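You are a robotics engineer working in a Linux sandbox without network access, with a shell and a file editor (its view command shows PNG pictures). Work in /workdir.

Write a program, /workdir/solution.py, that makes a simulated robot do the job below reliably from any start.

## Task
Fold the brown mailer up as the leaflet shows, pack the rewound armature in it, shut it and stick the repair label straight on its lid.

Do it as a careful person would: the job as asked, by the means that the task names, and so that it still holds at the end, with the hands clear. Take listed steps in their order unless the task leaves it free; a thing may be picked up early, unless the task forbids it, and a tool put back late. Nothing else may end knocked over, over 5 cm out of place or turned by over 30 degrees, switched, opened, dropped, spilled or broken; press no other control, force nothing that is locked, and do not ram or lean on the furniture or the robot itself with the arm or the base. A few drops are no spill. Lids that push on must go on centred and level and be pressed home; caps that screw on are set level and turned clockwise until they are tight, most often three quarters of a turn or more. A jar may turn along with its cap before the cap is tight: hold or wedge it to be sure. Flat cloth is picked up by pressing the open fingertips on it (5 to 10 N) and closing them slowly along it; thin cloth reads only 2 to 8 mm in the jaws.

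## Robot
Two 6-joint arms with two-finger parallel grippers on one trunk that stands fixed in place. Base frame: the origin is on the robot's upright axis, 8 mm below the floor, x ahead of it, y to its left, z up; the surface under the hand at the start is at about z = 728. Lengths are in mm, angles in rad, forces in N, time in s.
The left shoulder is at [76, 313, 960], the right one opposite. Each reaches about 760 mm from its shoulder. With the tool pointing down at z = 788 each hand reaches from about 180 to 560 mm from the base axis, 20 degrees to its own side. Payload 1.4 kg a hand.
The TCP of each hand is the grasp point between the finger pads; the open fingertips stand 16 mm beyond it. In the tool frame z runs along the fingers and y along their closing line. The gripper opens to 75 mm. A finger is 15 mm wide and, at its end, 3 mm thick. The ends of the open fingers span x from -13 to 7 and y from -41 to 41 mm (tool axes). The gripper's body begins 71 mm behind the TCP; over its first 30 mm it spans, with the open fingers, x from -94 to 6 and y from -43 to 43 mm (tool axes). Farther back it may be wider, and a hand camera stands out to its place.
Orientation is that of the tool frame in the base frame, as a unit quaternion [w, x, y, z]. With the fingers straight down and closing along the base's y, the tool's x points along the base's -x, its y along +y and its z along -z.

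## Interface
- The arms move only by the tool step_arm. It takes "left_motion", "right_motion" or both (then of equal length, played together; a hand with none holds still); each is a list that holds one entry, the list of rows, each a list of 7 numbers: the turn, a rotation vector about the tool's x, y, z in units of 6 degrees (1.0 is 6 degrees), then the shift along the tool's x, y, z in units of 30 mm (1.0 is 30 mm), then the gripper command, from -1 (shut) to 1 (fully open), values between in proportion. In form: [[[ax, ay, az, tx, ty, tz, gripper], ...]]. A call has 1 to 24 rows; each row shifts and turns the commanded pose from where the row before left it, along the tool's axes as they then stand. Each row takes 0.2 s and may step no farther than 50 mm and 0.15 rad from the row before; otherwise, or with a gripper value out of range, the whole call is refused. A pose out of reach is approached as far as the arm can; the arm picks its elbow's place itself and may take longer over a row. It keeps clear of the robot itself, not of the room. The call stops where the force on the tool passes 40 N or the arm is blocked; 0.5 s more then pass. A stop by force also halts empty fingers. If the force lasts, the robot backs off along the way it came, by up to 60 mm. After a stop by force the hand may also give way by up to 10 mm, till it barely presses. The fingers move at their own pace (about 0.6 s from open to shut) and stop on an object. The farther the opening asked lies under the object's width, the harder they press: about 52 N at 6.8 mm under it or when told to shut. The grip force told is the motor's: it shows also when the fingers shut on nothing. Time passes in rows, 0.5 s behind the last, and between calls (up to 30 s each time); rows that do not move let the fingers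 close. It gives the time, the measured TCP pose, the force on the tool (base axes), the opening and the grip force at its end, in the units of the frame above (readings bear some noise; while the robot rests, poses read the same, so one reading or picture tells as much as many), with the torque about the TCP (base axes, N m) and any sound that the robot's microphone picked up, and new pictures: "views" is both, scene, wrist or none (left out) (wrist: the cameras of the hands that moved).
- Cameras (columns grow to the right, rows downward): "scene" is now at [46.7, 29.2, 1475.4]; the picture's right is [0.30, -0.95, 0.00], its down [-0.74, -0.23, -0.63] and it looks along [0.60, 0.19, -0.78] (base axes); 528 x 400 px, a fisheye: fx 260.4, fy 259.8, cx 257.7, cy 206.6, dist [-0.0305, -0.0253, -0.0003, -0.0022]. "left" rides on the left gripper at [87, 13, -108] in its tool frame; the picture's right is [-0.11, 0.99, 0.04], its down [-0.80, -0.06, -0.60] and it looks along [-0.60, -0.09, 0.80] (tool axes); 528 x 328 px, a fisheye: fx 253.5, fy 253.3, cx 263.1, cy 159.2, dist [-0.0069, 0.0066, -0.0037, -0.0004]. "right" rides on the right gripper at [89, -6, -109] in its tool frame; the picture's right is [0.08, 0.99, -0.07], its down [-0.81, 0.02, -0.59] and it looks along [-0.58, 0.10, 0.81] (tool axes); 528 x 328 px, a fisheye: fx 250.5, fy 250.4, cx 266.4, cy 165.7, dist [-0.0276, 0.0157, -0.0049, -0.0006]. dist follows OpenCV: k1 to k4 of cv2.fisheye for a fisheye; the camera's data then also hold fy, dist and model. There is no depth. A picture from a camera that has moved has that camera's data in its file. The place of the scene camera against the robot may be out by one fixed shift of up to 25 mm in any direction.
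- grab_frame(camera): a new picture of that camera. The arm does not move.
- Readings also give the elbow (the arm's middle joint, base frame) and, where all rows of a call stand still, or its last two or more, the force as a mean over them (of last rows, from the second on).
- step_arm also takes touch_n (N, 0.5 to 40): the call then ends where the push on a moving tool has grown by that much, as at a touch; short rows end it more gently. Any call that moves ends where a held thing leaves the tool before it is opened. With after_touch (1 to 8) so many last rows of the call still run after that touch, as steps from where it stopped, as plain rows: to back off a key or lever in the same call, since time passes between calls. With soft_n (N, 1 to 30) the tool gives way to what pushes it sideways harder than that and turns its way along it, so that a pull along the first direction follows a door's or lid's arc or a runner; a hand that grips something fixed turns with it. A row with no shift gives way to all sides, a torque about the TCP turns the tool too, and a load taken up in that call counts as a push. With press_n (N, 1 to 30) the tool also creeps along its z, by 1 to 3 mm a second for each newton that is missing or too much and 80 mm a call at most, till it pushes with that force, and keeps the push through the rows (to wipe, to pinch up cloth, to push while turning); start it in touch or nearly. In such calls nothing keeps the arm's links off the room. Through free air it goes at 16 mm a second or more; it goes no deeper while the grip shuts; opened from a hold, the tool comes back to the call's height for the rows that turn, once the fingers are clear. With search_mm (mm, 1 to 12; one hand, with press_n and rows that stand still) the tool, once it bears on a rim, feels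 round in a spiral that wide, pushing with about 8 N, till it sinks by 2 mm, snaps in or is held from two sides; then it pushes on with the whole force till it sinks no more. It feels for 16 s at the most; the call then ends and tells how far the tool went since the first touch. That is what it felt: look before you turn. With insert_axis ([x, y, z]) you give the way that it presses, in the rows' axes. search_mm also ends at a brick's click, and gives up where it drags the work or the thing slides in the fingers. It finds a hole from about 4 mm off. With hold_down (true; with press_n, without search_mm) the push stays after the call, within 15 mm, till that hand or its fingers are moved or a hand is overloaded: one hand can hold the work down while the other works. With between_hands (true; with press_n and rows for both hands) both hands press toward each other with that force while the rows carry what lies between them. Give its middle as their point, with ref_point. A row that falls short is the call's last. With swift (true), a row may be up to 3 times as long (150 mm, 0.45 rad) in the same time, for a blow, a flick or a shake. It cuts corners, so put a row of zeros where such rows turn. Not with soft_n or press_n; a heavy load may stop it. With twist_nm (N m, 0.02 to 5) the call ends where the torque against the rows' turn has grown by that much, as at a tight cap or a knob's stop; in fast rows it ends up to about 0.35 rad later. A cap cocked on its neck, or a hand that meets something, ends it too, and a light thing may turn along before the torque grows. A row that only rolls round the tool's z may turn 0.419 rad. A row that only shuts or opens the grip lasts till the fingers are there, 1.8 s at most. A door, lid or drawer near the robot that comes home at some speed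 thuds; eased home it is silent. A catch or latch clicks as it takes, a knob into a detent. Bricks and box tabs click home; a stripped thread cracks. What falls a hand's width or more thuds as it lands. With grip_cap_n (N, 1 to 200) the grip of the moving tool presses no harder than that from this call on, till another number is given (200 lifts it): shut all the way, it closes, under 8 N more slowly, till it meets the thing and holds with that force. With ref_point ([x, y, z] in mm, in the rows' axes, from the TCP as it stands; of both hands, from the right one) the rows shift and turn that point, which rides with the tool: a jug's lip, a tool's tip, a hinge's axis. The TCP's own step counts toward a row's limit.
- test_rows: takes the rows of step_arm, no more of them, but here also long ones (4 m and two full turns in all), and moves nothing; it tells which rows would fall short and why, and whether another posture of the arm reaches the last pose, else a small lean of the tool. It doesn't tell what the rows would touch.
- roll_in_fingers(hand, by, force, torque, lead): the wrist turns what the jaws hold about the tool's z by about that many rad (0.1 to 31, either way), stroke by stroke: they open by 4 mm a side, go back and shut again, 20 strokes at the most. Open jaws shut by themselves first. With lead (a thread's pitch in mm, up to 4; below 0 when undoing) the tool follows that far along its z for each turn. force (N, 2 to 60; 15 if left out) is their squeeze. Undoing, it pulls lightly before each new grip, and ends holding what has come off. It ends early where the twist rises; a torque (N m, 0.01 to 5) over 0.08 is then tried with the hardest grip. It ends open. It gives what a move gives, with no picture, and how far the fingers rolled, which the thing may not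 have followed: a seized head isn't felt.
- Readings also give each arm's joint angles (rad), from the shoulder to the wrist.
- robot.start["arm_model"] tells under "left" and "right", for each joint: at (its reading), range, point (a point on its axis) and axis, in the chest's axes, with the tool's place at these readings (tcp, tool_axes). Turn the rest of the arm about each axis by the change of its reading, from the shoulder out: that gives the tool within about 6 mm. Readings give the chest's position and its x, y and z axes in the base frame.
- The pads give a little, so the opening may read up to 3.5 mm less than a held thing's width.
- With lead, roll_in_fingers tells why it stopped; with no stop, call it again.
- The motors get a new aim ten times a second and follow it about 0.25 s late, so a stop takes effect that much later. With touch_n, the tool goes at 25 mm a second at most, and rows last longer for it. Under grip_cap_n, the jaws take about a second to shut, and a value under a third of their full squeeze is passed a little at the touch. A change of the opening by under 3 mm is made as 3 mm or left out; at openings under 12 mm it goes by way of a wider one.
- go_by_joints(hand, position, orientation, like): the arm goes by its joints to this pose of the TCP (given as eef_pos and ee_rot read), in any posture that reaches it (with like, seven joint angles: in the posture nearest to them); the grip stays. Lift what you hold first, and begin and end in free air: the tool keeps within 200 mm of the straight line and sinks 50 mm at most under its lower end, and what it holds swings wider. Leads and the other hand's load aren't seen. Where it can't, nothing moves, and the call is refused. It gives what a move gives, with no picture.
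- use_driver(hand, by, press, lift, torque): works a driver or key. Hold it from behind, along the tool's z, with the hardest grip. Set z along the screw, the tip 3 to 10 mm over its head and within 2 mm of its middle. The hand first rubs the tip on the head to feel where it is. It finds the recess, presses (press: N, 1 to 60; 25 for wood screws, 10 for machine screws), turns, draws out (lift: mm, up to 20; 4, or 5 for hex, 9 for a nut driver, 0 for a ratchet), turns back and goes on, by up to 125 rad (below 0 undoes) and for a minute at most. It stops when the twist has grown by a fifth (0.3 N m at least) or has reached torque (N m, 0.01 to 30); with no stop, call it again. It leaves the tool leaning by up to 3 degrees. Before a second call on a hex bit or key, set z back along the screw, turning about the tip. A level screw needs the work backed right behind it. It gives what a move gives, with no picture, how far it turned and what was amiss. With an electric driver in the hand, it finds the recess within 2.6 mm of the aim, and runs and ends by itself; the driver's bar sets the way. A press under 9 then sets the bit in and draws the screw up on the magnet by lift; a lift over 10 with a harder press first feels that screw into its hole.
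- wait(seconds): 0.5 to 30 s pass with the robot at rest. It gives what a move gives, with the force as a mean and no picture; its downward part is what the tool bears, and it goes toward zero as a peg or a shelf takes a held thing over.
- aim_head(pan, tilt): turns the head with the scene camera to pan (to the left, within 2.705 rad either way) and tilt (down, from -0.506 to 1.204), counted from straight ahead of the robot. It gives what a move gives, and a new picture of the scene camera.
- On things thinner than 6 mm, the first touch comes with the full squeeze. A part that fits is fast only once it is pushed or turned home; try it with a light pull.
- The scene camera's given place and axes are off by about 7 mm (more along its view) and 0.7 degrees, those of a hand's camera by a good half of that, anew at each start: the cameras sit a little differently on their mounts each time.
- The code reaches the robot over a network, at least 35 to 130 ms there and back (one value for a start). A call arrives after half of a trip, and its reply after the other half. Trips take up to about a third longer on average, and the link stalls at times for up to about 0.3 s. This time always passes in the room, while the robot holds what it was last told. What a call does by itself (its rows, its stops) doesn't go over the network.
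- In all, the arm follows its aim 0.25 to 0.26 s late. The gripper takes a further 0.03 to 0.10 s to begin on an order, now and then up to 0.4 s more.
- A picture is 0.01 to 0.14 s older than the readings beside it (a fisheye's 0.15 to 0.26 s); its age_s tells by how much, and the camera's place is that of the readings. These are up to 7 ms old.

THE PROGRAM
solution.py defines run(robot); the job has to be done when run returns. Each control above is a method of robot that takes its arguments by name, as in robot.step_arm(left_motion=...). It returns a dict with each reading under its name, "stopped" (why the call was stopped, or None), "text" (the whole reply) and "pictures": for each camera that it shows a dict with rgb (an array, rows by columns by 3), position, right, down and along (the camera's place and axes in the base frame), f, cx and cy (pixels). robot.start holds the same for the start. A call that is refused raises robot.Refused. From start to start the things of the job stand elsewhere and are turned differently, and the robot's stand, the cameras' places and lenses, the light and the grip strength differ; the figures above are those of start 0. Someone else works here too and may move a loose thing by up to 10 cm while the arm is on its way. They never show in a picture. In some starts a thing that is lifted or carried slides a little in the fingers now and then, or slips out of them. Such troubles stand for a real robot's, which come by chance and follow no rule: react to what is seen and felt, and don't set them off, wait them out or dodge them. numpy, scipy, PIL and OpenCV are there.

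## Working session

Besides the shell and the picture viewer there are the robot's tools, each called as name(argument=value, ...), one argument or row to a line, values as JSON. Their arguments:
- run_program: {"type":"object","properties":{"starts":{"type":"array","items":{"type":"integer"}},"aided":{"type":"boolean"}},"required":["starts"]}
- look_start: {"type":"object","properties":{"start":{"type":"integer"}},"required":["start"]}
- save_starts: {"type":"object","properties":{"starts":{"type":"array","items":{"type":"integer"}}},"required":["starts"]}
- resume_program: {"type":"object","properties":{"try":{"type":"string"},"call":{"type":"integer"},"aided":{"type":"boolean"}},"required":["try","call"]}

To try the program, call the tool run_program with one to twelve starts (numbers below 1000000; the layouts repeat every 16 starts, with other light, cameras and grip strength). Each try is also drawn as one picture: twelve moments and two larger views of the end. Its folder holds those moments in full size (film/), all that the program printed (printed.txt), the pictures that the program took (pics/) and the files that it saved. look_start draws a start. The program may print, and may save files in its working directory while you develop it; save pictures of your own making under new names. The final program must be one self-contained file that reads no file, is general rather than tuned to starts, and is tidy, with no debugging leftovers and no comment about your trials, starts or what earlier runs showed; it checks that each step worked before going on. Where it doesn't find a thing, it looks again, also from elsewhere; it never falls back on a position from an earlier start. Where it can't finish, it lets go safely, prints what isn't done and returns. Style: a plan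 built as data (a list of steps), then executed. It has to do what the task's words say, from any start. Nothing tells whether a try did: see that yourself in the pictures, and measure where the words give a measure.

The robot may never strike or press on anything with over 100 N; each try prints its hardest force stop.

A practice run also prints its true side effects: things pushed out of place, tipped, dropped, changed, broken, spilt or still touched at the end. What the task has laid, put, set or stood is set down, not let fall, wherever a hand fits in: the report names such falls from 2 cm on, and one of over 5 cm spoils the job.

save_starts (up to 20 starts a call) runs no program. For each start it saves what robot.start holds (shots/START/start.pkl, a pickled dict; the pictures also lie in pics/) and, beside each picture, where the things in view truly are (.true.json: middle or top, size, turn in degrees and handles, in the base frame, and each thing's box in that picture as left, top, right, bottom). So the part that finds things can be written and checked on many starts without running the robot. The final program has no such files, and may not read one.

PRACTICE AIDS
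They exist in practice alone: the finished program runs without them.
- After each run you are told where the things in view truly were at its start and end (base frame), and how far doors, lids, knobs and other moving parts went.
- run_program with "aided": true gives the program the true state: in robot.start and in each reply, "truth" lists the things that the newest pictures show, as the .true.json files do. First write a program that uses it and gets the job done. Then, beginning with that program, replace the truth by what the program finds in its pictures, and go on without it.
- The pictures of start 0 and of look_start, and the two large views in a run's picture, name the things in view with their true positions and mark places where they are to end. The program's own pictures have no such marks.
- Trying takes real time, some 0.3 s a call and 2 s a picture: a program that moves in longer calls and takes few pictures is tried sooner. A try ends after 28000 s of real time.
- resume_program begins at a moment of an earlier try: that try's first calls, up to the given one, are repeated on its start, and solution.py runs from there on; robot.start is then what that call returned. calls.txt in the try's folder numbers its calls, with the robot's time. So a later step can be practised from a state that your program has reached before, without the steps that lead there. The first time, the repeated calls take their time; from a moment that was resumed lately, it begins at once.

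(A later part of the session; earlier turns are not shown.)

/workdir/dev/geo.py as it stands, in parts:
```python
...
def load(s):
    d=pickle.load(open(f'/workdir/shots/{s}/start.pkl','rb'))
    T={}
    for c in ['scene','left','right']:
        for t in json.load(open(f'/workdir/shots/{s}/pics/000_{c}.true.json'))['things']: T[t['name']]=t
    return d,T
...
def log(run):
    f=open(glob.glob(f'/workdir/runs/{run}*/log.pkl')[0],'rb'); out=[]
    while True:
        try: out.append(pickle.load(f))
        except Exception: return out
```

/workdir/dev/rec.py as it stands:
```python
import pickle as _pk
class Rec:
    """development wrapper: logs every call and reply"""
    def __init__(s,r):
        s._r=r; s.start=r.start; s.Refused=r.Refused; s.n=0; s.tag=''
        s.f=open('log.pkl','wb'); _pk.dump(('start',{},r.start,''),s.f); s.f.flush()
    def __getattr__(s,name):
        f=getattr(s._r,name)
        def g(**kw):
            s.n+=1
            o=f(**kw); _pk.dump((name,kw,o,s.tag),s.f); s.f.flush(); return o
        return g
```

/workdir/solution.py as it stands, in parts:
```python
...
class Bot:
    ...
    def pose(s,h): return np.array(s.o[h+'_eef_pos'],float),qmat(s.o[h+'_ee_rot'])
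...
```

```bash
cd /workdir; mkdir -p src; cat > src/a_base.py <<'EOF'
"""Fold a roll-end mailer, pack an armature in it, shut it and label its lid.

Lengths are in mm, forces in N; angles are in degrees unless they are joint angles or rotation vectors.
The mailer's own frame has its origin on the bench under the middle of its floor, x along its length,
y toward the lid and z up.
"""
import math
from collections import namedtuple

import cv2
import numpy as np
from scipy import ndimage
from scipy.optimize import least_squares

X, Y, Z = np.eye(3)
ZERO = np.zeros(3)


class Trouble(Exception):
    """A step did not work."""


# ---------------------------------------------------------------- geometry

def vec(*values):
    return np.array(values, float)


def norm(v):
    return float(np.linalg.norm(v))


def unit(v):
    return np.asarray(v, float) / norm(v)


def sin(degrees):
    return math.sin(math.radians(degrees))


def cos(degrees):
    return math.cos(math.radians(degrees))


def bearing(v):
    return math.degrees(math.atan2(v[1], v[0]))


def wrap(degrees, period=360.0):
    return (degrees + period / 2) % period - period / 2


def rotation(rotvec):
    return cv2.Rodrigues(np.asarray(rotvec, float))[0]


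def rotvec(matrix):
    """Rotation vector of a matrix, exact also for very small turns."""
    half = vec(matrix[2, 1] - matrix[1, 2], matrix[0, 2] - matrix[2, 0], matrix[1, 0] - matrix[0, 1]) / 2
    sine, cosine = norm(half), (np.trace(matrix) - 1) / 2
    if cosine < -0.9:
        return cv2.Rodrigues(np.ascontiguousarray(matrix))[0].ravel()
    return half * math.atan2(sine, cosine) / sine if sine > 1e-12 else half


def turn(axis, degrees):
    return rotation(unit(axis) * math.radians(degrees))


class Pose:
    """A frame: its origin p and its axes, the columns of R."""

    def __init__(self, p=ZERO, R=np.eye(3)):
        self.p, self.R = np.array(p, float), np.array(R, float)

    def __call__(self, points):
        return np.asarray(points, float) @ self.R.T + self.p

    def __mul__(self, other):
        return Pose(self(other.p), self.R @ other.R)

    def inverse(self):
        return Pose(-self.R.T @ self.p, self.R.T)

    def nudged(self, twist):
        """Turned about its origin by twist[:3] and shifted by twist[3:]."""
        return Pose(self.p + twist[3:], rotation(twist[:3]) @ self.R)

    def twist_to(self, other):
        return np.r_[rotvec(other.R @ self.R.T), other.p - self.p]

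    def toward(self, other, share):
        return self.nudged(share * self.twist_to(other))

    @property
    def yaw(self):
        return bearing(self.R[:, 0])


def flat_pose(x, y, z, yaw):
    return Pose((x, y, z), turn(Z, yaw))


def hinge(point, axis, degrees):
    """The motion of turning about a line."""
    R = turn(axis, degrees)
    return Pose(np.asarray(point, float) - R @ point, R)


EOF
cat > src/b_arm.py <<'EOF'
# ---------------------------------------------------------------- the arms

TIP = vec(0, 0, 16)                                  # the fingertips, from the TCP
SPRINGS = vec(80, 80, 80, 10, 10, 10) * 1000         # N mm per rad
STICTION = np.radians([0.2, 0.45, 0.4, 0.25, 0.1, 0.2])
LINK_MASSES = vec(1.47, 0.98, 0.47, 0.4, 0.6)
# How far each term of an arm's error is expected to be from nothing.
ERROR_TERMS = {
    "zero": vec(0.01, 0.015, 0.015, 0.06, 0.05, 0.05),
    "sag": vec(0.001, 0.002, 0.002, 0.006, 0.006, 0.006),
    "play": vec(0.001, 0.001, 0.001, 0.003, 0.003, 0.004),
    "shift": vec(15, 15, 15),
    "stand": vec(0.008, 0.008, 0.004, 3, 3, 3),
    "camera": vec(0.006, 0.006, 0.006, 3, 3, 3),
}

# Where the fingertips are to be, the force that they are to exert there and their opening.
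Aim = namedtuple("Aim", "pose force gap", defaults=(ZERO, None))


class Arm:
    """Kinematics of one arm, with the errors between its readings and where it truly is."""

    def __init__(self, name, start):
        model = start["arm_model"][name]
        used = [i for i, (low, high) in enumerate(model["range"]) if high > low]
        chest = vec(*start["chest position"])
        self.name, self.used = name, used
        self.side = 1 if name == "left" else -1
        self.rest = vec(*model["at"])[used]
        self.low, self.high = np.array(model["range"])[used].T
        self.points = np.array(model["point"])[used] + chest
        self.axes = np.array([unit(model["axis"][i]) for i in used])
        u, _, v = np.linalg.svd(np.array(model["tool_axes"]).T)
        self.tool = Pose(model["tcp"] + chest, u @ v) * Pose(TIP)
        self.errors = {key: 0 * spread for key, spread in ERROR_TERMS.items()}
        self.q = self.rest.copy()
        self.read(start)
        self.command = self.reading
        self.aim = Aim(self.pose, ZERO, 75.0)
        self.aim_q = self.q.copy()
        self.lead = np.zeros(6)
        self.trim = np.zeros(6)

    def chain(self, q):
        """Joint points, joint axes and the fingertips' pose by the maker's model."""
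        R, t, points, axes = np.eye(3), ZERO, [], []
        for point, axis, angle in zip(self.points, self.axes, q - self.rest):
            points.append(R @ point + t)
            axes.append(R @ axis)
            R = R @ rotation(axis * angle)
            t = points[-1] - R @ point
        return np.array(points), np.array(axes), Pose(t, R) * self.tool

    def jacobian(self, q):
        points, axes, tip = self.chain(q)
        return np.c_[axes, np.cross(axes, tip.p - points)].T

    def posture(self, q):
        """What the errors depend on: gravity's torque on each joint and the joints' rates per shift of the tool."""
        points, axes, tip = self.chain(q)
        middles = np.vstack([(points[1:4] + points[2:5]) / 2, points[5], tip((-40, 0, -96))])
        moments = np.array([LINK_MASSES[max(j - 1, 0):] @ (middles[max(j - 1, 0):] - points[j]) for j in range(6)])
        torque = 0.00981 * (axes[:, 1] * moments[:, 0] - axes[:, 0] * moments[:, 1])
        return torque, np.linalg.pinv(np.c_[axes, np.cross(axes, tip.p - points)].T)[:, 3:]

    def true_pose(self, q, errors=None, posture=None):
        """Where the fingertips truly are at the joint readings q."""
        e = errors or self.errors
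        torque, rates = posture or self.posture(q)
        tip = self.chain(q + e["zero"] + e["sag"] * torque + e["play"] * np.tanh(torque / 0.05))[2]
        # The shift fades where the arm is nearly stretched.
        shift = e["shift"] * min(1.0, 0.1 / (np.abs(rates @ e["shift"]).max() + 1e-9))
        lean = rotation(e["stand"][:3])
        return Pose(self.points[0] + lean @ (tip.p - self.points[0]) + e["stand"][3:] + shift, lean @ tip.R)

    def solve(self, pose, q, true=True):
        """Joint readings near q that give the pose, and whether they do."""
        weights = vec(200, 200, 200, 1, 1, 1)
        for _ in range(40):
            miss = (self.true_pose(q) if true else self.chain(q)[2]).twist_to(pose) * weights
            if norm(miss) < 0.02:
                break
            J = self.jacobian(q) * weights[:, None]
            step = np.linalg.solve(J.T @ J + 20 * np.eye(6), J.T @ miss)
            last, q = q, q + step * min(1.0, 0.3 / np.abs(step).max())
            if true:
                q = np.clip(q, np.maximum(self.low + 0.02, (-9, -9, 0.45, -9, -9, -9)), self.high - 0.02)
            if np.abs(q - last).max() < 1e-5:
                break
        return q, norm(miss) < 1.0

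    def read(self, reply):
        w, *xyz = reply[self.name + "_ee_rot"]
        R = rotation(unit(xyz) * 2 * math.atan2(norm(xyz), w))
        self.reading = Pose(reply[self.name + "_eef_pos"], R) * Pose(TIP)
        self.q = self.solve(self.reading, vec(*reply[self.name + "_joint angles"])[self.used], true=False)[0]
        self.gap = reply[self.name + "_grip_width"]
        self.pose = self.true_pose(self.q)

    def push(self):
        """The force that the joints' springs put on the fingertips."""
        strain = self.solve(self.command, self.q, true=False)[0] - self.q
        levers = self.jacobian(self.q)[3:].T / SPRINGS[:, None]
        return np.linalg.lstsq(levers, strain, rcond=None)[0]

    def row_to(self, aim):
        """Make aim the arm's aim; gives the row that commands it."""
        q, reached = self.solve(aim.pose, self.aim_q)
        if not reached:
            note("unreached", self.name, aim.pose.p, np.degrees(q), self.true_pose(q).twist_to(aim.pose)[3:])
        self.lead = np.clip(self.lead + 2 * (q - self.aim_q), -STICTION, STICTION)
        self.aim, self.aim_q = aim, q
        strained = q + self.lead + self.trim + self.jacobian(q)[3:].T @ aim.force / SPRINGS
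        step = self.command.inverse() * self.chain(np.clip(strained, self.low + 0.01, self.high - 0.01))[2]
        step = Pose(TIP) * step * Pose(-TIP)
        spin = rotvec(step.R)
        share = min(1.0, 0.149 / (norm(spin) + 1e-9), 49.5 / (norm(step.p) + 1e-9))
        self.command = self.command * Pose(-TIP) * Pose(share * step.p, rotation(share * spin)) * Pose(TIP)
        return [float(v) for v in (*(share * spin / math.radians(6)), *(share * step.p / 30), aim.gap / 37.5 - 1)]


class Rig:
    """Both arms, moved by aims."""

    def __init__(self, robot):
        self.robot = robot
        self.left, self.right = self.arms = [Arm(name, robot.start) for name in ("left", "right")]
        self.heard = ""

    def take(self, reply):
        for arm in self.arms:
            arm.read(reply)
        self.heard += reply["text"]
        return reply

    def move(self, aims, speed=150.0, pause=0):
        """Take each arm through its list of aims; the lists are played together."""
        aims = {arm: [path] if isinstance(path, Aim) else list(path) for arm, path in aims.items()}
        last = {arm: arm.aim for arm in aims}
        steps = []
        for k in range(max(map(len, aims.values()))):
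            goal = {arm: path[min(k, len(path) - 1)] for arm, path in aims.items()}
            goal = {arm: aim._replace(gap=last[arm].gap) if aim.gap is None else aim for arm, aim in goal.items()}
            count = max(self.rows_between(last[arm], goal[arm], speed) for arm in aims)
            for share in np.arange(1, count + 1) / count:
                steps.append({arm: Aim(last[arm].pose.toward(aim.pose, share),
                                       last[arm].force + share * (aim.force - last[arm].force),
                                       last[arm].gap + share * (aim.gap - last[arm].gap)) for arm, aim in goal.items()})
            last = goal
        steps += [last] * pause
        for first in range(0, len(steps), 24):
            rows = {arm.name + "_motion": [[arm.row_to(step[arm]) for step in steps[first:first + 24]]] for arm in aims}
            reply = self.take(self.robot.step_arm(**rows))
            if reply["stopped"] or "short by" in reply["text"]:
                note("STOPPED", reply["stopped"], [l for l in reply["text"].split("\n") if "short by" in l])
                for arm in aims:
                    self.rebase(arm)
                raise Trouble("an arm was stopped on its way")

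    @staticmethod
    def rows_between(a, b, speed):
        twist = a.pose.twist_to(b.pose)
        way = max(norm(twist[3:]), 240 * norm(twist[:3]), abs(b.gap - a.gap))
        return max(1, math.ceil(way / (0.2 * speed)), math.ceil(norm(b.force - a.force) / 3))

    @staticmethod
    def rebase(arm):
        """After a stop the command lies where the tool got to."""
        arm.command, arm.aim_q = arm.reading, arm.q.copy()
        arm.aim = Aim(arm.pose, ZERO, arm.aim.gap)
        arm.lead, arm.trim = np.zeros(6), np.zeros(6)

    def jump(self, arm, pose):
        """Go by the joints through free air; the command is then known exactly."""
        q, _ = arm.solve(pose, vec(0, 0.5, 1.5, 1.0, 1.57, 0))
        command = arm.chain(q)[2]
        spin = rotvec(command.R)
        quaternion = [math.cos(norm(spin) / 2), *(unit(spin) * math.sin(norm(spin) / 2))]
        like = np.zeros(7)
        like[arm.used] = q
        self.take(self.robot.go_by_joints(hand=arm.name, position=command(-TIP).tolist(),
                                          orientation=[float(v) for v in quaternion], like=like.tolist()))
        self.rebase(arm)
        arm.command, arm.aim_q, arm.aim = command, q, arm.aim._replace(pose=pose)

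    def settle(self, *arms, within=0.8, tries=4):
        """In free air, trim the commands until the fingertips are at their aims."""
        for _ in range(tries):
            off = [arm for arm in arms if norm(arm.pose.p - arm.aim.pose.p) > within]
            if not off:
                return
            for arm in off:
                arm.lead = np.clip(arm.lead + 1.0 * (arm.aim_q - arm.q), -3 * STICTION, 3 * STICTION)
            self.move({arm: arm.aim for arm in off})


def hand(heading, pitch=0.0, roll=0.0):
    """Axes of a hand that points down. Its camera looks toward heading; pitch swings the fingertips
    forward, roll swings them to the left."""
    return turn(Z, heading) @ turn(X, roll) @ turn(Y, -pitch) @ np.diag([-1.0, 1.0, -1.0])


EOF
python3 - <<'EOF'
s=open('src/b_arm.py').read()
s=s.replace("""        self.lead = np.clip(self.lead + 2 * (q - self.aim_q), -STICTION, STICTION)
""","""        self.lead = np.clip(self.lead + 2 * (q - self.aim_q), -STICTION, STICTION)
        self.trim = self.trim * np.exp(-np.abs(q - self.aim_q) / 0.05)
""").replace("arm.lead = np.clip(arm.lead + 1.0 * (arm.aim_q - arm.q), -3 * STICTION, 3 * STICTION)","arm.trim = np.clip(arm.trim + arm.aim_q - arm.q, -0.03, 0.03)")
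open('src/b_arm.py','w').write(s)
EOF
cat > dev/devtools.py <<'EOF'
import sys, pickle, re, traceback
np.set_printoptions(precision=1, suppress=True, linewidth=200)
def note(*a):
    print(re.sub(r' +',' ',' '.join(f'{x:.1f}' if isinstance(x,float) else str(x) for x in a)).replace('[ ','['),flush=True)
def dev_start(robot):
    sys.stdout=open('out.txt','w',buffering=1)
    return Rec(robot)
SHORT={'front wall':'F','back wall':'B','lid':'lid','tuck flap':'tuck'}
for s_ in ('left','right'):
    for a_,b_ in (('outer wall','o'),('wall top','t'),('inner wall','i'),('front ear','fe'),('back ear','be'),('lid wing','w')): SHORT[s_+' '+a_]=s_[0].upper()+b_
def truth(rig,cams=('scene',),tag='',show=True):
    T={}; rig.robot.tag=tag
    for c in cams:
        for t in rig.robot.grab_frame(camera=c).get('truth',[]): T[t['name']]=t
    rig.robot.tag=''
    m=T.get('brown mailer'); ang={SHORT[n[13:]]:int(t['now']) for n,t in T.items() if 'now' in t}
    box=flat_pose(m['centre'][0],m['centre'][1],m['centre'][2]-1.4,m['yaw']) if m else None
    snd=re.findall(r'^.*(?:sound|heard).*$',rig.heard,re.M); rig.heard=''
    if show: note(f'#{rig.robot.n}',tag,(m['centre'],m['yaw'],m['tilt']) if m else '',' '.join(f'{k}={v}' for k,v in sorted(ang.items()) if v),*snd)
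    return box,ang,T
EOF
cat > build.sh <<'EOF'
#!/bin/bash
# build.sh exp.py : development solution
cd /workdir; cat src/[a-y]_*.py dev/rec.py dev/devtools.py "$@" > solution.py; python3 -m py_compile solution.py
cat src/[a-y]_*.py dev/rec.py dev/devtools.py > dev/core.py
EOF
chmod +x build.sh; mkdir -p exp cal
cat > exp/e1.py <<'EOF'
def run(robot):
    robot=dev_start(robot); rig=Rig(robot); rng=np.random.default_rng(1); D=[]
    for a in rig.arms: rig.jump(a,Pose((330,a.side*250,880),hand(-a.side*30,15)))
    for i in range(60):
        sp=[150,60][i%2]; prev={a:a.aim_q.copy() for a in rig.arms}
        aims={a:Aim(Pose(vec(350,a.side*170,830)+rng.uniform(-30,30,3),hand(-a.side*40+rng.uniform(-10,10),15+rng.uniform(-10,10),rng.uniform(-10,10))),ZERO,0) for a in rig.arms}
        rig.move(aims,sp)
        for a in rig.arms: D.append((a.name,sp,a.aim_q-prev[a],a.q-a.aim_q,a.lead.copy(),a.pose.p-a.aim.pose.p))
        if i>=50:
            E=[]
            for k in range(5):
                E.append([norm(a.pose.p-a.aim.pose.p) for a in rig.arms]); rig.settle(*rig.arms,tries=1,within=.3)
            note(np.array(E).T.ravel())
    pickle.dump(D,open('D.pkl','wb'))
EOF
./build.sh exp/e1.py
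```

```text
(no output)
```

run_program(
  starts=[7],
)

```text
start 7: the program ran to its end; ended at 133 s after 112 calls; force stops 0; side effects: none; picture: runs/005_start7/film.png
truly, at the start (base frame, mm): brown mailer middle [335.0, 4.0, 724.0], turned -75.0 degrees; rewound armature middle [213.0, 337.0, 741.0], turned 52.0 degrees; brown mailer inside top [339.0, 5.0, 726.0], turned -75.0 degrees; repair label middle [413.0, -435.0, 798.0], turned -54.0 degrees; brown mailer left back ear middle [378.0, 134.0, 724.0], turned to 0.0 degrees (shut 90.0, open 0.0); brown mailer left outer wall middle [302.0, 128.0, 724.0], turned to -0.0 degrees (shut 90.0, open 0.0); brown mailer left wall top middle [294.0, 160.0, 724.0], turned to -0.0 degrees (shut 90.0, open 0.0); brown mailer left lid wing middle [453.0, 147.0, 724.0], turned to 0.0 degrees (shut 90.0, open 0.0); brown mailer left inner wall middle [286.0, 191.0, 724.0], turned to -0.0 degrees (shut 90.0, open 0.0); brown mailer back wall middle [408.0, 24.0, 724.0], turned to -0.0 degrees (shut 90.0, open 0.0); brown mailer right inner wall middle [383.0, -182.0, 724.0], turned to -0.0 degrees (shut 90.0, open 0.0); brown mailer left front ear middle [234.0, 97.0, 724.0], turned to -0.0 degrees (shut 90.0, open 0.0); brown mailer right wall top middle [375.0, -151.0, 724.0], turned to -0.0 degrees (shut 90.0, open 0.0); brown mailer lid middle [480.0, 42.0, 724.0], turned to -0.0 degrees (shut 90.0, open 0.0); brown mailer right outer wall middle [367.0, -119.0, 724.0], turned to -0.0 degrees (shut 90.0, open 0.0); brown mailer right front ear middle [292.0, -126.0, 724.0], turned to -0.0 degrees (shut 90.0, open 0.0)
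truly, at the end (base frame, mm): brown mailer middle [335.0, 4.0, 724.0], turned -75.0 degrees; rewound armature middle [213.0, 337.0, 741.0], turned 52.0 degrees; brown mailer inside top [339.0, 5.0, 726.0], turned -75.0 degrees; repair label middle [413.0, -435.0, 798.0], turned -54.0 degrees; brown mailer right wall top middle [375.0, -151.0, 724.0], turned to -0.0 degrees (shut 90.0, open 0.0); brown mailer right inner wall middle [383.0, -182.0, 724.0], turned to -0.0 degrees (shut 90.0, open 0.0); brown mailer right front ear middle [292.0, -126.0, 724.0], turned to -0.0 degrees (shut 90.0, open 0.0); brown mailer right outer wall middle [367.0, -119.0, 724.0], turned to -0.0 degrees (shut 90.0, open 0.0); brown mailer left wall top middle [294.0, 160.0, 724.0], turned to -0.0 degrees (shut 90.0, open 0.0); brown mailer left outer wall middle [302.0, 128.0, 724.0], turned to -0.0 degrees (shut 90.0, open 0.0); brown mailer left back ear middle [378.0, 134.0, 724.0], turned to 0.0 degrees (shut 90.0, open 0.0); brown mailer left inner wall middle [286.0, 191.0, 724.0], turned to -0.0 degrees (shut 90.0, open 0.0); brown mailer right back ear middle [436.0, -88.0, 724.0], turned to 0.0 degrees (shut 90.0, open 0.0); brown mailer left lid wing middle [453.0, 147.0, 724.0], turned to 0.0 degrees (shut 90.0, open 0.0); brown mailer left front ear middle [234.0, 97.0, 724.0], turned to -0.0 degrees (shut 90.0, open 0.0); brown mailer front wall middle [261.0, -15.0, 724.0], turned to 0.0 degrees (shut 90.0, open 0.0)
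truly, parts that move: brown mailer left back ear turns from 90 (shut) to 0 (open) degrees: 0 at the start, 0 to 0 on the way, 0 at the end; brown mailer left outer wall turns from 90 (shut) to 0 (open) degrees: -0 at the start, -0 to -0 on the way, -0 at the end; brown mailer left wall top turns from 90 (shut) to 0 (open) degrees: -0 at the start, -0 to -0 on the way, -0 at the end; brown mailer left lid wing turns from 90 (shut) to 0 (open) degrees: 0 at the start, 0 to 0 on the way, 0 at the end; brown mailer left inner wall turns from 90 (shut) to 0 (open) degrees: -0 at the start, -0 to -0 on the way, -0 at the end; brown mailer back wall turns from 90 (shut) to 0 (open) degrees: -0 at the start, -0 to -0 on the way, -0 at the end; brown mailer right inner wall turns from 90 (shut) to 0 (open) degrees: -0 at the start, -0 to -0 on the way, -0 at the end; brown mailer left front ear turns from 90 (shut) to 0 (open) degrees: -0 at the start, -0 to -0 on the way, -0 at the end
```

```bash
cd /workdir; cat runs/005*/out.txt; python3 -c "
import pickle,numpy as np
np.set_printoptions(precision=2,suppress=True)
D=pickle.load(open('runs/005_start7/D.pkl','rb'))[:100]
for h in ('left','right'):
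  for sp in (150,60):
    d=[x for x in D if x[0]==h and x[1]==sp]; dq,e,l,p=[np.array([x[i] for x in d]) for i in (2,3,4,5)]
    print(h,sp,'pos',p.mean(0),p.std(0))
    for s in(1,-1): print('  ',s,np.degrees([e[s*dq[:,j]>.01,j].mean() for j in range(6)]),np.degrees([e[s*dq[:,j]>.01,j].std() for j in range(6)]))
"
```

```text
[2.2 1.7 0.7 0.7 1.8 1.2 1.2 1.6 1.4 0.6]
[1.1 0.5 0.5 0.3 0.9 0.9 0.8 1.3 0.7 1.4]
[1.7 1.2 2.2 2. 0.9 1.8 0.4 1.2 1.2 1.4]
[1.8 2.5 1.9 1.7 0.5 3.2 2.3 1.4 1.8 1.5]
[0.9 0.9 0.8 0.9 1.9 1.4 0.6 0.3 0.3 1.2]
[1.6 0.7 1.1 1.5 2.4 2.3 1.4 1.3 1.1 0.7]
[4.4 3.3 0.5 0.5 0.4 1.8 1.7 0.8 1.5 1.7]
[4.9 5. 1.3 1. 2.1 1.6 0.8 0.8 2.3 2.1]
[5.7 3.7 2.3 1.9 1.4 4.8 2.3 1.5 1.7 1. ]
[6. 3.8 0.8 0.6 1.7 1.6 1.5 0.8 0.7 1.1]
left 150 pos [-0.05 -0.2  -0.41] [1.07 1.33 1.03]
   1 [ 0.07  0.15  0.1  -0.03 -0.16  0.1 ] [0.22 0.16 0.22 0.16 0.15 0.24]
   -1 [-0.1  -0.03 -0.09 -0.11  0.09  0.04] [0.1  0.17 0.19 0.23 0.13 0.13]
left 60 pos [ 0.07  0.04 -0.37] [1.25 1.17 0.85]
   1 [ 0.04  0.18  0.23 -0.03 -0.24 -0.  ] [0.15 0.16 0.13 0.11 0.21 0.13]
   -1 [-0.14 -0.11 -0.12 -0.07  0.13  0.03] [0.11 0.12 0.16 0.16 0.17 0.2 ]
right 150 pos [-0.25  0.7  -0.14] [1.33 1.21 1.04]
   1 [ 0.05  0.18  0.01  0.09 -0.28 -0.03] [0.18 0.12 0.25 0.13 0.17 0.19]
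   -1 [ 0.12  0.   -0.17 -0.    0.3   0.09] [0.15 0.17 0.33 0.27 0.13 0.19]
right 60 pos [-0.26  0.27 -0.3 ] [1.53 1.28 1.14]
   1 [ 0.18  0.3   0.12  0.24 -0.12  0.05] [0.14 0.18 0.16 0.26 0.13 0.19]
   -1 [ 0.07 -0.02 -0.28  0.08  0.29  0.12] [0.12 0.09 0.23 0.25 0.17 0.17]
```

```bash
cd /workdir; python3 - <<'EOF'
s=open('src/b_arm.py').read()
s=s.replace("[0.2, 0.45, 0.4, 0.25, 0.1, 0.2]","[0.15, 0.33, 0.25, 0.23, 0.32, 0.2]").replace("np.exp(-np.abs(q - self.aim_q) / 0.05)","math.exp(-norm(q - self.aim_q) / 0.15)").replace("arm.trim + arm.aim_q - arm.q","arm.trim + 0.7 * (arm.aim_q - arm.q)")
open('src/b_arm.py','w').write(s)
EOF
cat > src/c_mailer.py <<'EOF'
# ---------------------------------------------------------------- the mailer

CARD = 3.0                                           # thickness
FRONT_Y, BACK_Y, LID_Y, TUCK_Y, END_Y = -46.4, 46.4, 105.4, 195.2, 247.4
WING_X, EAR_X, OUTER_X, TOP_X, INNER_X, END_X = 87.0, 95.0, 98.2, 157.3, 164.0, 221.5
WALL = 58.5                                          # from a wall's crease to its upper edge

# A panel hangs on its parent by a crease through point along axis. Its outline runs clockwise in the flat blank.
Panel = namedtuple("Panel", "parent point axis outline")


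def mirrored(outline):
    return [(-x, y) for x, y in reversed(outline)]


def make_panels():
    def whole(half):
        return half + mirrored(half)

    panels = {
        "floor": Panel(None, (0, 0), X, whole([(OUTER_X, BACK_Y), (OUTER_X, FRONT_Y)])),
        "front": Panel("floor", (0, FRONT_Y), -X,
                       whole([(EAR_X, FRONT_Y), (EAR_X, -104.8), (11, -104.8), (8, -97.5), (2, -94.3)])),
        "back": Panel("floor", (0, BACK_Y), X, whole([(EAR_X, LID_Y), (EAR_X, BACK_Y)])),
        "lid": Panel("back", (0, LID_Y), X, whole([(WING_X, TUCK_Y), (WING_X, LID_Y)])),
        "tuck": Panel("lid", (0, TUCK_Y), X,
                      whole([(60, END_Y), (69, 245.5), (76, 241), (81, 234), (83, 226), (83, TUCK_Y)])),
    }
    right = {
        "outer": ("floor", OUTER_X, [(OUTER_X, 48), (TOP_X, 48), (TOP_X, -48), (OUTER_X, -48)]),
        "top": ("outer", TOP_X, [(TOP_X, 44), (INNER_X, 44), (INNER_X, -44), (TOP_X, -44)]),
        "inner": ("top", INNER_X, [(INNER_X, 43.8), (END_X, 41.5), (END_X, -41.5), (INNER_X, -43.8)]),
        "front ear": ("front", EAR_X, [(EAR_X, -49.5), (133, -49.5), (136.5, -53), (136.5, -87.5), (111, -102.3),
                                       (EAR_X, -103)]),
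        "back ear": ("back", EAR_X, [(EAR_X, 103), (111, 102.3), (136.5, 87.5), (136.5, 53), (133, 49.5),
                                     (EAR_X, 49.5)]),
        "wing": ("lid", WING_X, [(WING_X, 187.5), (137, 171), (137, 146), (129, 134.5), (119, 123.5), (108, 115),
                                 (97, 110), (WING_X, 108)]),
    }
    for side in (1, -1):
        for name, (parent, x, outline) in right.items():
            panels[name, side] = Panel((parent, side) if parent in right else parent, (side * x, 0), -side * Y,
                                       outline if side > 0 else mirrored(outline))
    return panels


PANELS = make_panels()


def panel_poses(folds):
    """For each panel the motion that takes it from the flat blank to its place; folds holds the creases' angles."""
    poses = {None: Pose()}
    for name, panel in PANELS.items():
        poses[name] = poses[panel.parent] * hinge((*panel.point, CARD / 2), panel.axis, folds.get(name, 0.0))
    del poses[None]
    return poses


def edge_marks(name, step=4.0):
    """Points along a panel's outline in the flat blank, their outward normals, and which lie on a free edge."""
    outline = np.array(PANELS[name].outline, float)
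    points, normals = [], []
    for a, b in zip(outline, np.roll(outline, -1, axis=0)):
        count = int(norm(b - a) // step)
        points += [a + (b - a) * (k + 0.5) / count for k in range(count)]
        normals += [unit((a[1] - b[1], b[0] - a[0]))] * count
    points, normals = np.array(points), np.array(normals)
    free = [all(cv2.pointPolygonTest(np.float32(panel.outline), tuple(map(float, beyond)), False) < 0
                for panel in PANELS.values()) for beyond in points + 4 * normals]
    return np.c_[points, np.full(len(points), CARD / 2)], np.c_[normals, np.zeros(len(points))], np.array(free)


MARKS = {name: edge_marks(name) for name in PANELS}
BLANK_POINTS = np.vstack([points[free] for points, _, free in MARKS.values()])
BLANK_NORMALS = np.vstack([normals[free] for _, normals, free in MARKS.values()])


EOF
cat > src/d_vision.py <<'EOF'
# ---------------------------------------------------------------- pictures

class View:
    """A picture, and the pose (right, down, along) of the camera that took it."""

    def __init__(self, picture):
        self.rgb = np.ascontiguousarray(picture["rgb"])
        self.smooth = cv2.GaussianBlur(self.rgb.astype(np.float32), (0, 0), 0.6)
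        self.focus, self.middle = vec(picture["f"], picture["fy"]), vec(picture["cx"], picture["cy"])
        self.lens = np.r_[np.asarray(picture["dist"])[::-1], 1.0]
        u, _, v = np.linalg.svd(np.c_[picture["right"], picture["down"], picture["along"]])
        self.pose = self.told = Pose(picture["position"], u @ v)

    def project(self, points, pose=None):
        pose = pose or self.pose
        local = (np.asarray(points, float) - pose.p) @ pose.R
        across = np.hypot(local[..., 0], local[..., 1]) + 1e-9
        angle = np.arctan2(across, local[..., 2])
        radius = angle * np.polyval(self.lens, np.minimum(angle, 1.3) ** 2)
        return self.middle + self.focus * local[..., :2] * (radius / across)[..., None]

    def rays(self, pixels):
        flat = (np.asarray(pixels, float) - self.middle) / self.focus
        angle = radius = np.linalg.norm(flat, axis=-1, keepdims=True) + 1e-9
        for _ in range(12):
            angle = radius / np.polyval(self.lens, np.minimum(angle, 1.3) ** 2)
        return np.concatenate([flat * np.sin(angle) / radius, np.cos(angle)], axis=-1) @ self.pose.R.T

    def on_level(self, pixels, z):
        rays = self.rays(pixels)
        return self.pose.p + rays * (z - self.pose.p[2]) / rays[..., 2:]

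    def sample(self, pixels, image=None):
        pixels = np.asarray(pixels, np.float32)
        return cv2.remap(self.smooth if image is None else image, pixels[..., 0], pixels[..., 1], cv2.INTER_LINEAR)


def redness(colours):
    """Above zero on brown card, below on the green bench."""
    return (colours[..., 0] - colours[..., 1]) / (colours[..., 0] + colours[..., 1] + 10)


def peak_of(scores):
    """For each row the place of its highest score, between the columns, and whether that is a true peak."""
    best = scores.argmax(axis=1)
    rows, k = np.arange(len(best)), np.clip(best, 1, scores.shape[1] - 2)
    before, at, after = scores[rows, k - 1], scores[rows, k], scores[rows, k + 1]
    return k + np.clip((before - after) / (2 * (before - 2 * at + after) - 1e-9), -0.5, 0.5), k == best


def across_edges(view, pose, points, normals, along):
    """The pixels of edge points and the unit directions in the picture that lead outward across the edge."""
    pixels = view.project(points, pose)
    tangents = view.project(points + along, pose) - pixels
    across = np.c_[-tangents[:, 1], tangents[:, 0]] / (np.linalg.norm(tangents, axis=1, keepdims=True) + 1e-9)
    outward = ((view.project(points + normals, pose) - pixels) * across).sum(axis=1)
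    return pixels, across * np.sign(outward)[:, None]


# A camera's pose in the mailer's frame, the weights of a twist away from it, and the share of the outline found.
Sighting = namedtuple("Sighting", "pose weights found")


def sight_blank(view, box, reaches=(25, 15, 8, 4, 3)):
    """Fit the camera's pose to the outline of the flat blank, which is expected at box."""
    pose = guess = box.inverse() * view.pose
    for reach in reaches:
        # An edge that faces the camera shows down to the bench; any other ends at the card's top.
        facing = ((pose.p - BLANK_POINTS) * BLANK_NORMALS).sum(axis=1) > 0
        points = BLANK_POINTS + np.where(facing, -CARD / 2, CARD / 2)[:, None] * Z
        pixels, across = across_edges(view, pose, points, BLANK_NORMALS, np.cross(BLANK_NORMALS, Z))
        steps = np.arange(-reach - 3, reach + 3.01, 0.5)
        colours = view.sample(pixels[:, None] + steps[None, :, None] * across[:, None])
        red, light, tint = redness(colours), colours.max(axis=2), colours[..., 0] - colours[..., 1]
        card_to_bench = (red[:, :-12] > -0.02) & (red[:, 12:] < -0.06) & (light[:, :-12] > 70) & (light[:, 12:] > 55)
        scores = np.where(card_to_bench, tint[:, 4:-8] - tint[:, 8:-4], 0)
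        place, good = peak_of(scores)
        good &= scores.max(axis=1) > 10
        edges = (pixels + (steps[6] + 0.5 * place)[:, None] * across)[good]

        def misses(twist):
            moved = pose.nudged(twist)
            return np.r_[((view.project(points[good], moved) - edges) * across[good]).sum(axis=1),
                         guess.twist_to(moved) / (0.1, 0.1, 0.1, 30, 30, 30)]

        fit = least_squares(misses, np.zeros(6), loss="cauchy", f_scale=max(0.5, reach / 5),
                            x_scale=(0.01, 0.01, 0.01, 2, 2, 2))
        pose = pose.nudged(fit.x)
    spread = 0.3 * np.linalg.pinv(fit.jac.T @ fit.jac) + np.diag(vec(0.0015, 0.0015, 0.0015, 0.4, 0.4, 0.4) ** 2)
    return Sighting(pose, np.linalg.cholesky(np.linalg.inv(spread)).T, np.sum(abs(fit.fun[:-6]) < 1) / len(points))


# One look at the blank by a hand's camera: the joint readings, the camera's told place on the hand, what it saw.
Shot = namedtuple("Shot", "arm q mount sighting")


def mounted(tip, mount, error):
    return tip * mount.nudged(error)


def calibrate(arms, shots, touches, box, box_spread=(20, 20, 20, 3)):
    """Fit the arms' errors and the blank's pose to the shots, and to touches (arm, q, height) of the fingertips."""
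    spreads = np.concatenate(list(ERROR_TERMS.values()))
    cuts = np.cumsum([len(spread) for spread in ERROR_TERMS.values()])[:-1]
    postures = [shot.arm.posture(shot.q) for shot in shots]

    def unpack(x):
        errors = {arm: dict(zip(ERROR_TERMS, np.split(part * spreads, cuts)))
                  for arm, part in zip(arms, np.split(x[4:], len(arms)))}
        return flat_pose(*(np.r_[box.p, box.yaw] + x[:4] * box_spread)), errors

    def misses(x):
        place, errors = unpack(x)
        out = [x]
        for (arm, q, mount, sighting), posture in zip(shots, postures):
            camera = mounted(arm.true_pose(q, errors[arm], posture), mount, errors[arm]["camera"])
            out.append(sighting.weights @ sighting.pose.twist_to(place.inverse() * camera))
        for arm, q, height in touches:
            out.append([(lowest_point(arm.true_pose(q, errors[arm]))[2] - place.p[2] - height) / 0.3])
        return np.concatenate(out)

    fit = least_squares(misses, np.zeros(4 + len(arms) * len(spreads)), loss="soft_l1", f_scale=2.0, max_nfev=12)
    place, errors = unpack(fit.x)
    for arm in arms:
        arm.errors = errors[arm]
    return place, float(np.sqrt(np.mean(fit.fun[len(fit.x):] ** 2)))


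def lowest_point(tip):
    corners = tip([(x, y, 0) for x in (-4, 6) for y in (-3, 3)])
    return corners[corners[:, 2].argmin()]


EOF
./build.sh; cat > dev/cal7.py <<'EOF'
import sys; sys.path.insert(0,'dev')
from core import *
import geo,time
L=geo.log('003'); arms=[Arm(h,L[0][2]) for h in('left','right')]; box=flat_pose(335,4,723,-75); shots=[]
for i,(n,k,o,t) in enumerate(L):
    if n=='grab_frame':
        a=arms[k['camera']=='right']; a.read(L[i-1][2]); v=View(o['pictures'][a.name])
        shots.append(Shot(a,a.q,a.reading.inverse()*v.told,sight_blank(v,box)))
t=time.time(); b,r=calibrate(arms,shots,[],box,(.3,.3,.3,.2)); print(time.time()-t,b.p,b.yaw,r)
np.set_printoptions(precision=3)
for a in arms: print(a.errors)
for a in arms:
    E=[]
    for s in shots:
        if s.arm is a: E.append(a.true_pose(s.q).twist_to(b*s.sighting.pose*s.mount.nudged(a.errors['camera']).inverse()))
    print(np.std(E,0)*[57,57,57,1,1,1])
pickle.dump(([a.errors for a in arms],b.p,b.yaw),open('cal/7.pkl','wb'))
EOF
python3 dev/cal7.py
```

```text
5.536517381668091 [335.   4. 723.] -75.04705309597024 1.2993416228328685
{'zero': array([ 0.003,  0.004,  0.004, -0.03 ,  0.031,  0.022]), 'sag': array([0.   , 0.   , 0.001, 0.007, 0.003, 0.   ]), 'play': array([-0.   ,  0.   ,  0.   ,  0.002,  0.001,  0.002]), 'shift': array([-4.987, -2.049,  0.859]), 'stand': array([ 0.   , -0.012, -0.   , -0.402,  0.105, -0.049]), 'camera': array([-0.002, -0.001, -0.001, -2.25 ,  1.629,  2.368])}
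{'zero': array([ 0.002, -0.004, -0.004, -0.081, -0.012, -0.022]), 'sag': array([0.   , 0.001, 0.002, 0.004, 0.007, 0.001]), 'play': array([-0.   , -0.   , -0.   ,  0.001,  0.001,  0.006]), 'shift': array([-16.004,   0.56 ,   5.558]), 'stand': array([ 0.004, -0.011,  0.   , -0.796, -3.664, -4.744]), 'camera': array([-0.005, -0.001,  0.   , -2.987, -0.853, -1.435])}
[0.13  0.104 0.157 0.665 0.795 0.306]
[0.133 0.179 0.161 0.701 1.01  0.61 ]
```

```bash
cd /workdir; cat >> dev/devtools.py <<'EOF'
def dev_rig(robot,start):
    robot=dev_start(robot); rig=Rig(robot); errs,p,yaw=pickle.load(open(f'/workdir/cal/{start}.pkl','rb'))
    for a,e in zip(rig.arms,errs): a.errors=e; a.read(robot.start); rig.rebase(a)
    rig.box=flat_pose(*p,yaw); return rig
def AT(rig,p,R,F=ZERO,gap=None): return Aim(rig.box*Pose(p,R),rig.box.R@vec(*F),gap)
def where(rig,a): return f"{a.name[0]} {(rig.box.inverse()*a.pose).p} F{rig.box.R.T@a.push()}"
EOF
cat > exp/e2.py <<'EOF'
def run(robot):
    rig=dev_rig(robot,7); L,R=rig.arms; at=lambda *a,**k:AT(rig,*a,**k)
    rig.robot.aim_head(pan=0,tilt=1.15)
    HL=hand(10,30); HR=hand(180,10,-20)
    rig.jump(L,at((-75,15,60),HL).pose); rig.jump(R,at((55,-120,60),HR).pose)
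    rig.move({L:[at((-75,15,20),HL,gap=0),at((-75,15,5),HL),at((-75,15,5),HL,(0,0,-12))],R:[at((55,-120,20),HR,gap=0),at((55,-120,1),HR),at((55,-120,1),HR,(0,0,-3))]},60)
    note(where(rig,L),where(rig,R))
    rig.move({R:[at((55,-108,1),HR,(0,1,-1)),at((55,-108,1),HR,(0,4,-0.5))]},30); note(where(rig,R)); truth(rig,('scene','right'))
    def arc(a,r,f=0,t=0,off=0):
        u=vec(0,-cos(a),sin(a)); n=vec(0,sin(a),cos(a))
        return at(vec(55,FRONT_Y,1.5)+r*u-off*n,HR,-f*u+t*n)
    for a in (5,10,20,30,45):
        rig.move({R:arc(a,61,3,1)},30); note(a,where(rig,R)); truth(rig,('right',))
    rig.move({R:arc(45,50,0,1,3)},30); note(where(rig,R)); truth(rig,('right',))
    last=45
    for top in (60,90,110,130,150):
        rig.move({R:[arc(a,42,0,1,3) for a in np.linspace(last,top,5)]},50); note(top,where(rig,R)); truth(rig,('right',))
        last=max(top-75,25)
        rig.move({R:[arc(a,42,0,0,3) for a in np.linspace(top,last,5)]},50); note(' back',where(rig,R)); truth(rig,('right',))
    for i in range(2): rig.robot.wait(seconds=10); truth(rig,('right','scene'))
EOF
./build.sh exp/e2.py
```

```text
(no output)
```

run_program(
  starts=[7],
  aided=true,
)

```text
start 7: the program crashed; ended at 3 s after 3 calls; force stops 0; side effects: none; picture: runs/006_start7/film.png
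truly, at the start (base frame, mm): brown mailer middle [335.0, 4.0, 724.0], turned -75.0 degrees; rewound armature middle [213.0, 337.0, 741.0], turned 52.0 degrees; brown mailer inside top [339.0, 5.0, 726.0], turned -75.0 degrees; repair label middle [413.0, -435.0, 798.0], turned -54.0 degrees; brown mailer left back ear middle [378.0, 134.0, 724.0], turned to 0.0 degrees (shut 90.0, open 0.0); brown mailer left outer wall middle [302.0, 128.0, 724.0], turned to -0.0 degrees (shut 90.0, open 0.0); brown mailer left wall top middle [294.0, 160.0, 724.0], turned to -0.0 degrees (shut 90.0, open 0.0); brown mailer left lid wing middle [453.0, 147.0, 724.0], turned to 0.0 degrees (shut 90.0, open 0.0); brown mailer left inner wall middle [286.0, 191.0, 724.0], turned to -0.0 degrees (shut 90.0, open 0.0); brown mailer back wall middle [408.0, 24.0, 724.0], turned to -0.0 degrees (shut 90.0, open 0.0); brown mailer right inner wall middle [383.0, -182.0, 724.0], turned to -0.0 degrees (shut 90.0, open 0.0); brown mailer left front ear middle [234.0, 97.0, 724.0], turned to -0.0 degrees (shut 90.0, open 0.0); brown mailer right wall top middle [375.0, -151.0, 724.0], turned to -0.0 degrees (shut 90.0, open 0.0); brown mailer lid middle [480.0, 42.0, 724.0], turned to -0.0 degrees (shut 90.0, open 0.0); brown mailer right outer wall middle [367.0, -119.0, 724.0], turned to -0.0 degrees (shut 90.0, open 0.0); brown mailer right front ear middle [292.0, -126.0, 724.0], turned to -0.0 degrees (shut 90.0, open 0.0)
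truly, at the end (base frame, mm): brown mailer middle [335.0, 4.0, 724.0], turned -75.0 degrees; rewound armature middle [213.0, 337.0, 741.0], turned 52.0 degrees; brown mailer inside top [339.0, 5.0, 726.0], turned -75.0 degrees; repair label middle [413.0, -435.0, 798.0], turned -54.0 degrees; brown mailer left outer wall middle [302.0, 128.0, 724.0], turned to -0.0 degrees (shut 90.0, open 0.0); brown mailer left back ear middle [378.0, 134.0, 724.0], turned to 0.0 degrees (shut 90.0, open 0.0); brown mailer left wall top middle [294.0, 160.0, 724.0], turned to -0.0 degrees (shut 90.0, open 0.0); brown mailer left front ear middle [234.0, 97.0, 724.0], turned to -0.0 degrees (shut 90.0, open 0.0); brown mailer back wall middle [408.0, 24.0, 724.0], turned to -0.0 degrees (shut 90.0, open 0.0); brown mailer left inner wall middle [286.0, 191.0, 724.0], turned to -0.0 degrees (shut 90.0, open 0.0); brown mailer front wall middle [261.0, -15.0, 724.0], turned to 0.0 degrees (shut 90.0, open 0.0); brown mailer left lid wing middle [453.0, 147.0, 724.0], turned to 0.0 degrees (shut 90.0, open 0.0); brown mailer lid middle [480.0, 42.0, 724.0], turned to -0.0 degrees (shut 90.0, open 0.0); brown mailer right back ear middle [436.0, -88.0, 724.0], turned to 0.0 degrees (shut 90.0, open 0.0); brown mailer right outer wall middle [367.0, -119.0, 724.0], turned to -0.0 degrees (shut 90.0, open 0.0); brown mailer right front ear middle [292.0, -126.0, 724.0], turned to -0.0 degrees (shut 90.0, open 0.0)
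truly, parts that move: brown mailer left back ear turns from 90 (shut) to 0 (open) degrees: 0 at the start, 0 to 0 on the way, 0 at the end; brown mailer left outer wall turns from 90 (shut) to 0 (open) degrees: -0 at the start, -0 to -0 on the way, -0 at the end; brown mailer left wall top turns from 90 (shut) to 0 (open) degrees: -0 at the start, -0 to -0 on the way, -0 at the end; brown mailer left lid wing turns from 90 (shut) to 0 (open) degrees: 0 at the start, 0 to 0 on the way, 0 at the end; brown mailer left inner wall turns from 90 (shut) to 0 (open) degrees: -0 at the start, -0 to -0 on the way, -0 at the end; brown mailer back wall turns from 90 (shut) to 0 (open) degrees: -0 at the start, -0 to -0 on the way, -0 at the end; brown mailer right inner wall turns from 90 (shut) to 0 (open) degrees: -0 at the start, -0 to -0 on the way, -0 at the end; brown mailer left front ear turns from 90 (shut) to 0 (open) degrees: -0 at the start, -0 to -0 on the way, -0 at the end
Traceback (most recent call last):
  File "solution.py", line 566, in run
    rig.jump(L,at((-75,15,60),HL).pose); rig.jump(R,at((55,-120,60),HR).pose)
                                         ~~~~~~~~^^^^^^^^^^^^^^^^^^^^^^^^^^^^
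  File "solution.py", line 292, in jump
    self.take(self.robot.go_by_joints(hand=arm.name, position=command(-TIP).tolist(),
              ~~~~~~~~~~~~~~~~~~~~~~~^^^^^^^^^^^^^^^^^^^^^^^^^^^^^^^^^^^^^^^^^^^^^^^^
  File "solution.py", line 534, in g
    o=f(**kw); _pk.dump((name,kw,o,s.tag),s.f); s.f.flush(); return o
Refused: it found no way there; nothing moved
```

```bash
cd /workdir; cat > last.sh <<'EOF'
#!/bin/bash
cat $(ls -d /workdir/runs/*/ | tail -1)out.txt
EOF
chmod +x last.sh; ./last.sh
```

```text
(no output)
```

```bash
cd /workdir; python3 -c "
import sys; sys.path.insert(0,'dev')
from core import *
import geo
d,T=geo.load(1); v=View(d['pictures']['scene'])
print(v.on_level([[95,270],[102,351],[421,264],[402,188],[250,222],[262,297]],893))
"
cat > exp/e3.py <<'EOF'
def probe(rig,arm,poses):
    cur=arm.command*Pose(-TIP); rows=[]
    for P in poses:
        P=P*Pose(-TIP); s=cur.inverse()*P; cur=P
        rows.append([*map(float,rotvec(s.R)/math.radians(6)),*map(float,s.p/30),arm.aim.gap/37.5-1])
    return rig.robot.test_rows(**{arm.name+'_motion':[rows]})['text']
def run(robot):
    rig=Rig(dev_start(robot)); L,R=rig.arms
    rig.jump(L,Pose((300,400,880),hand(0,10))); rig.jump(R,Pose((330,-80,800),hand(90,10,-20)))
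    rig.move({a:a.aim._replace(gap=0) for a in rig.arms})
    for H in (hand(90,10,-20),hand(90,0,0),hand(0,0,0)):
      for z in (725,785):
        note(z,probe(rig,R,[Pose((x,-80,z),H) for x in range(340,100,-10)])[:330])
    rig.jump(R,Pose((350,-200,850),hand(60,10)))
    for hd,pt in ((90,0),(90,30),(45,25),(0,20)):
        rig.jump(L,Pose((350,20,780),hand(-hd,pt)))
        for dx in (0,-80):
            note(hd,pt,dx,probe(rig,R,[Pose((350+dx,20-y,780),hand(hd,pt)) for y in range(240,0,-10)])[:260])
EOF
./build.sh exp/e3.py
```

```text
[[ 145.6  364.9  893. ]
 [ -61.2  397.   893. ]
 [ -62.1 -421.5  893. ]
 [ 142.7 -453.7  893. ]
 [ 170.   -44.3  893. ]
 [   2.   -24.   893. ]]
```

run_program(
  starts=[2],
)

```text
start 2: the program ran to its end; ended at 12 s after 22 calls; force stops 0; side effects: none; picture: runs/007_start2/film.png
truly, at the start (base frame, mm): brown mailer middle [406.0, 101.0, 727.0], turned -117.0 degrees; rewound armature middle [595.0, 276.0, 743.0], turned 64.0 degrees; brown mailer inside top [410.0, 99.0, 728.0], turned -117.0 degrees; repair label middle [546.0, -177.0, 801.0], turned -86.0 degrees; brown mailer left front ear middle [392.0, 237.0, 727.0], turned to -0.0 degrees (shut 90.0, open 0.0); brown mailer left inner wall middle [494.0, 272.0, 727.0], turned to -0.0 degrees (shut 90.0, open 0.0); brown mailer left wall top middle [480.0, 244.0, 727.0], turned to -0.0 degrees (shut 90.0, open 0.0); brown mailer right inner wall middle [318.0, -71.0, 727.0], turned to -0.0 degrees (shut 90.0, open 0.0); brown mailer left outer wall middle [465.0, 215.0, 727.0], turned to -0.0 degrees (shut 90.0, open 0.0)
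truly, at the end (base frame, mm): brown mailer middle [406.0, 101.0, 727.0], turned -117.0 degrees; rewound armature middle [595.0, 276.0, 743.0], turned 64.0 degrees; brown mailer inside top [410.0, 99.0, 728.0], turned -117.0 degrees; repair label middle [546.0, -177.0, 801.0], turned -86.0 degrees; brown mailer right outer wall middle [348.0, -13.0, 727.0], turned to -0.0 degrees (shut 90.0, open 0.0); brown mailer right front ear middle [287.0, 33.0, 727.0], turned to -0.0 degrees (shut 90.0, open 0.0); brown mailer right wall top middle [333.0, -42.0, 727.0], turned to -0.0 degrees (shut 90.0, open 0.0); brown mailer right back ear middle [420.0, -35.0, 727.0], turned to 0.0 degrees (shut 90.0, open 0.0); brown mailer front wall middle [339.0, 135.0, 727.0], turned to 0.0 degrees (shut 90.0, open 0.0); brown mailer right inner wall middle [318.0, -71.0, 727.0], turned to -0.0 degrees (shut 90.0, open 0.0); brown mailer back wall middle [474.0, 66.0, 727.0], turned to -0.0 degrees (shut 90.0, open 0.0); brown mailer right lid wing middle [490.0, -64.0, 727.0], turned to 0.0 degrees (shut 90.0, open 0.0); brown mailer lid middle [540.0, 32.0, 727.0], turned to -0.0 degrees (shut 90.0, open 0.0); brown mailer left front ear middle [392.0, 237.0, 727.0], turned to -0.0 degrees (shut 90.0, open 0.0); brown mailer left outer wall middle [465.0, 215.0, 727.0], turned to -0.0 degrees (shut 90.0, open 0.0); brown mailer tuck flap middle [603.0, 0.0, 727.0], turned to -0.0 degrees (shut 90.0, open 0.0)
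truly, parts that move: brown mailer left front ear turns from 90 (shut) to 0 (open) degrees: -0 at the start, -0 to -0 on the way, -0 at the end; brown mailer left inner wall turns from 90 (shut) to 0 (open) degrees: -0 at the start, -0 to -0 on the way, -0 at the end; brown mailer left wall top turns from 90 (shut) to 0 (open) degrees: -0 at the start, -0 to -0 on the way, -0 at the end; brown mailer right inner wall turns from 90 (shut) to 0 (open) degrees: -0 at the start, -0 to -0 on the way, -0 at the end; brown mailer left outer wall turns from 90 (shut) to 0 (open) degrees: -0 at the start, -0 to -0 on the way, -0 at the end; brown mailer front wall turns from 90 (shut) to 0 (open) degrees: 0 at the start, 0 to 0 on the way, 0 at the end; brown mailer left back ear turns from 90 (shut) to 0 (open) degrees: 0 at the start, 0 to 0 on the way, 0 at the end; brown mailer right front ear turns from 90 (shut) to 0 (open) degrees: -0 at the start, -0 to -0 on the way, -0 at the end
```

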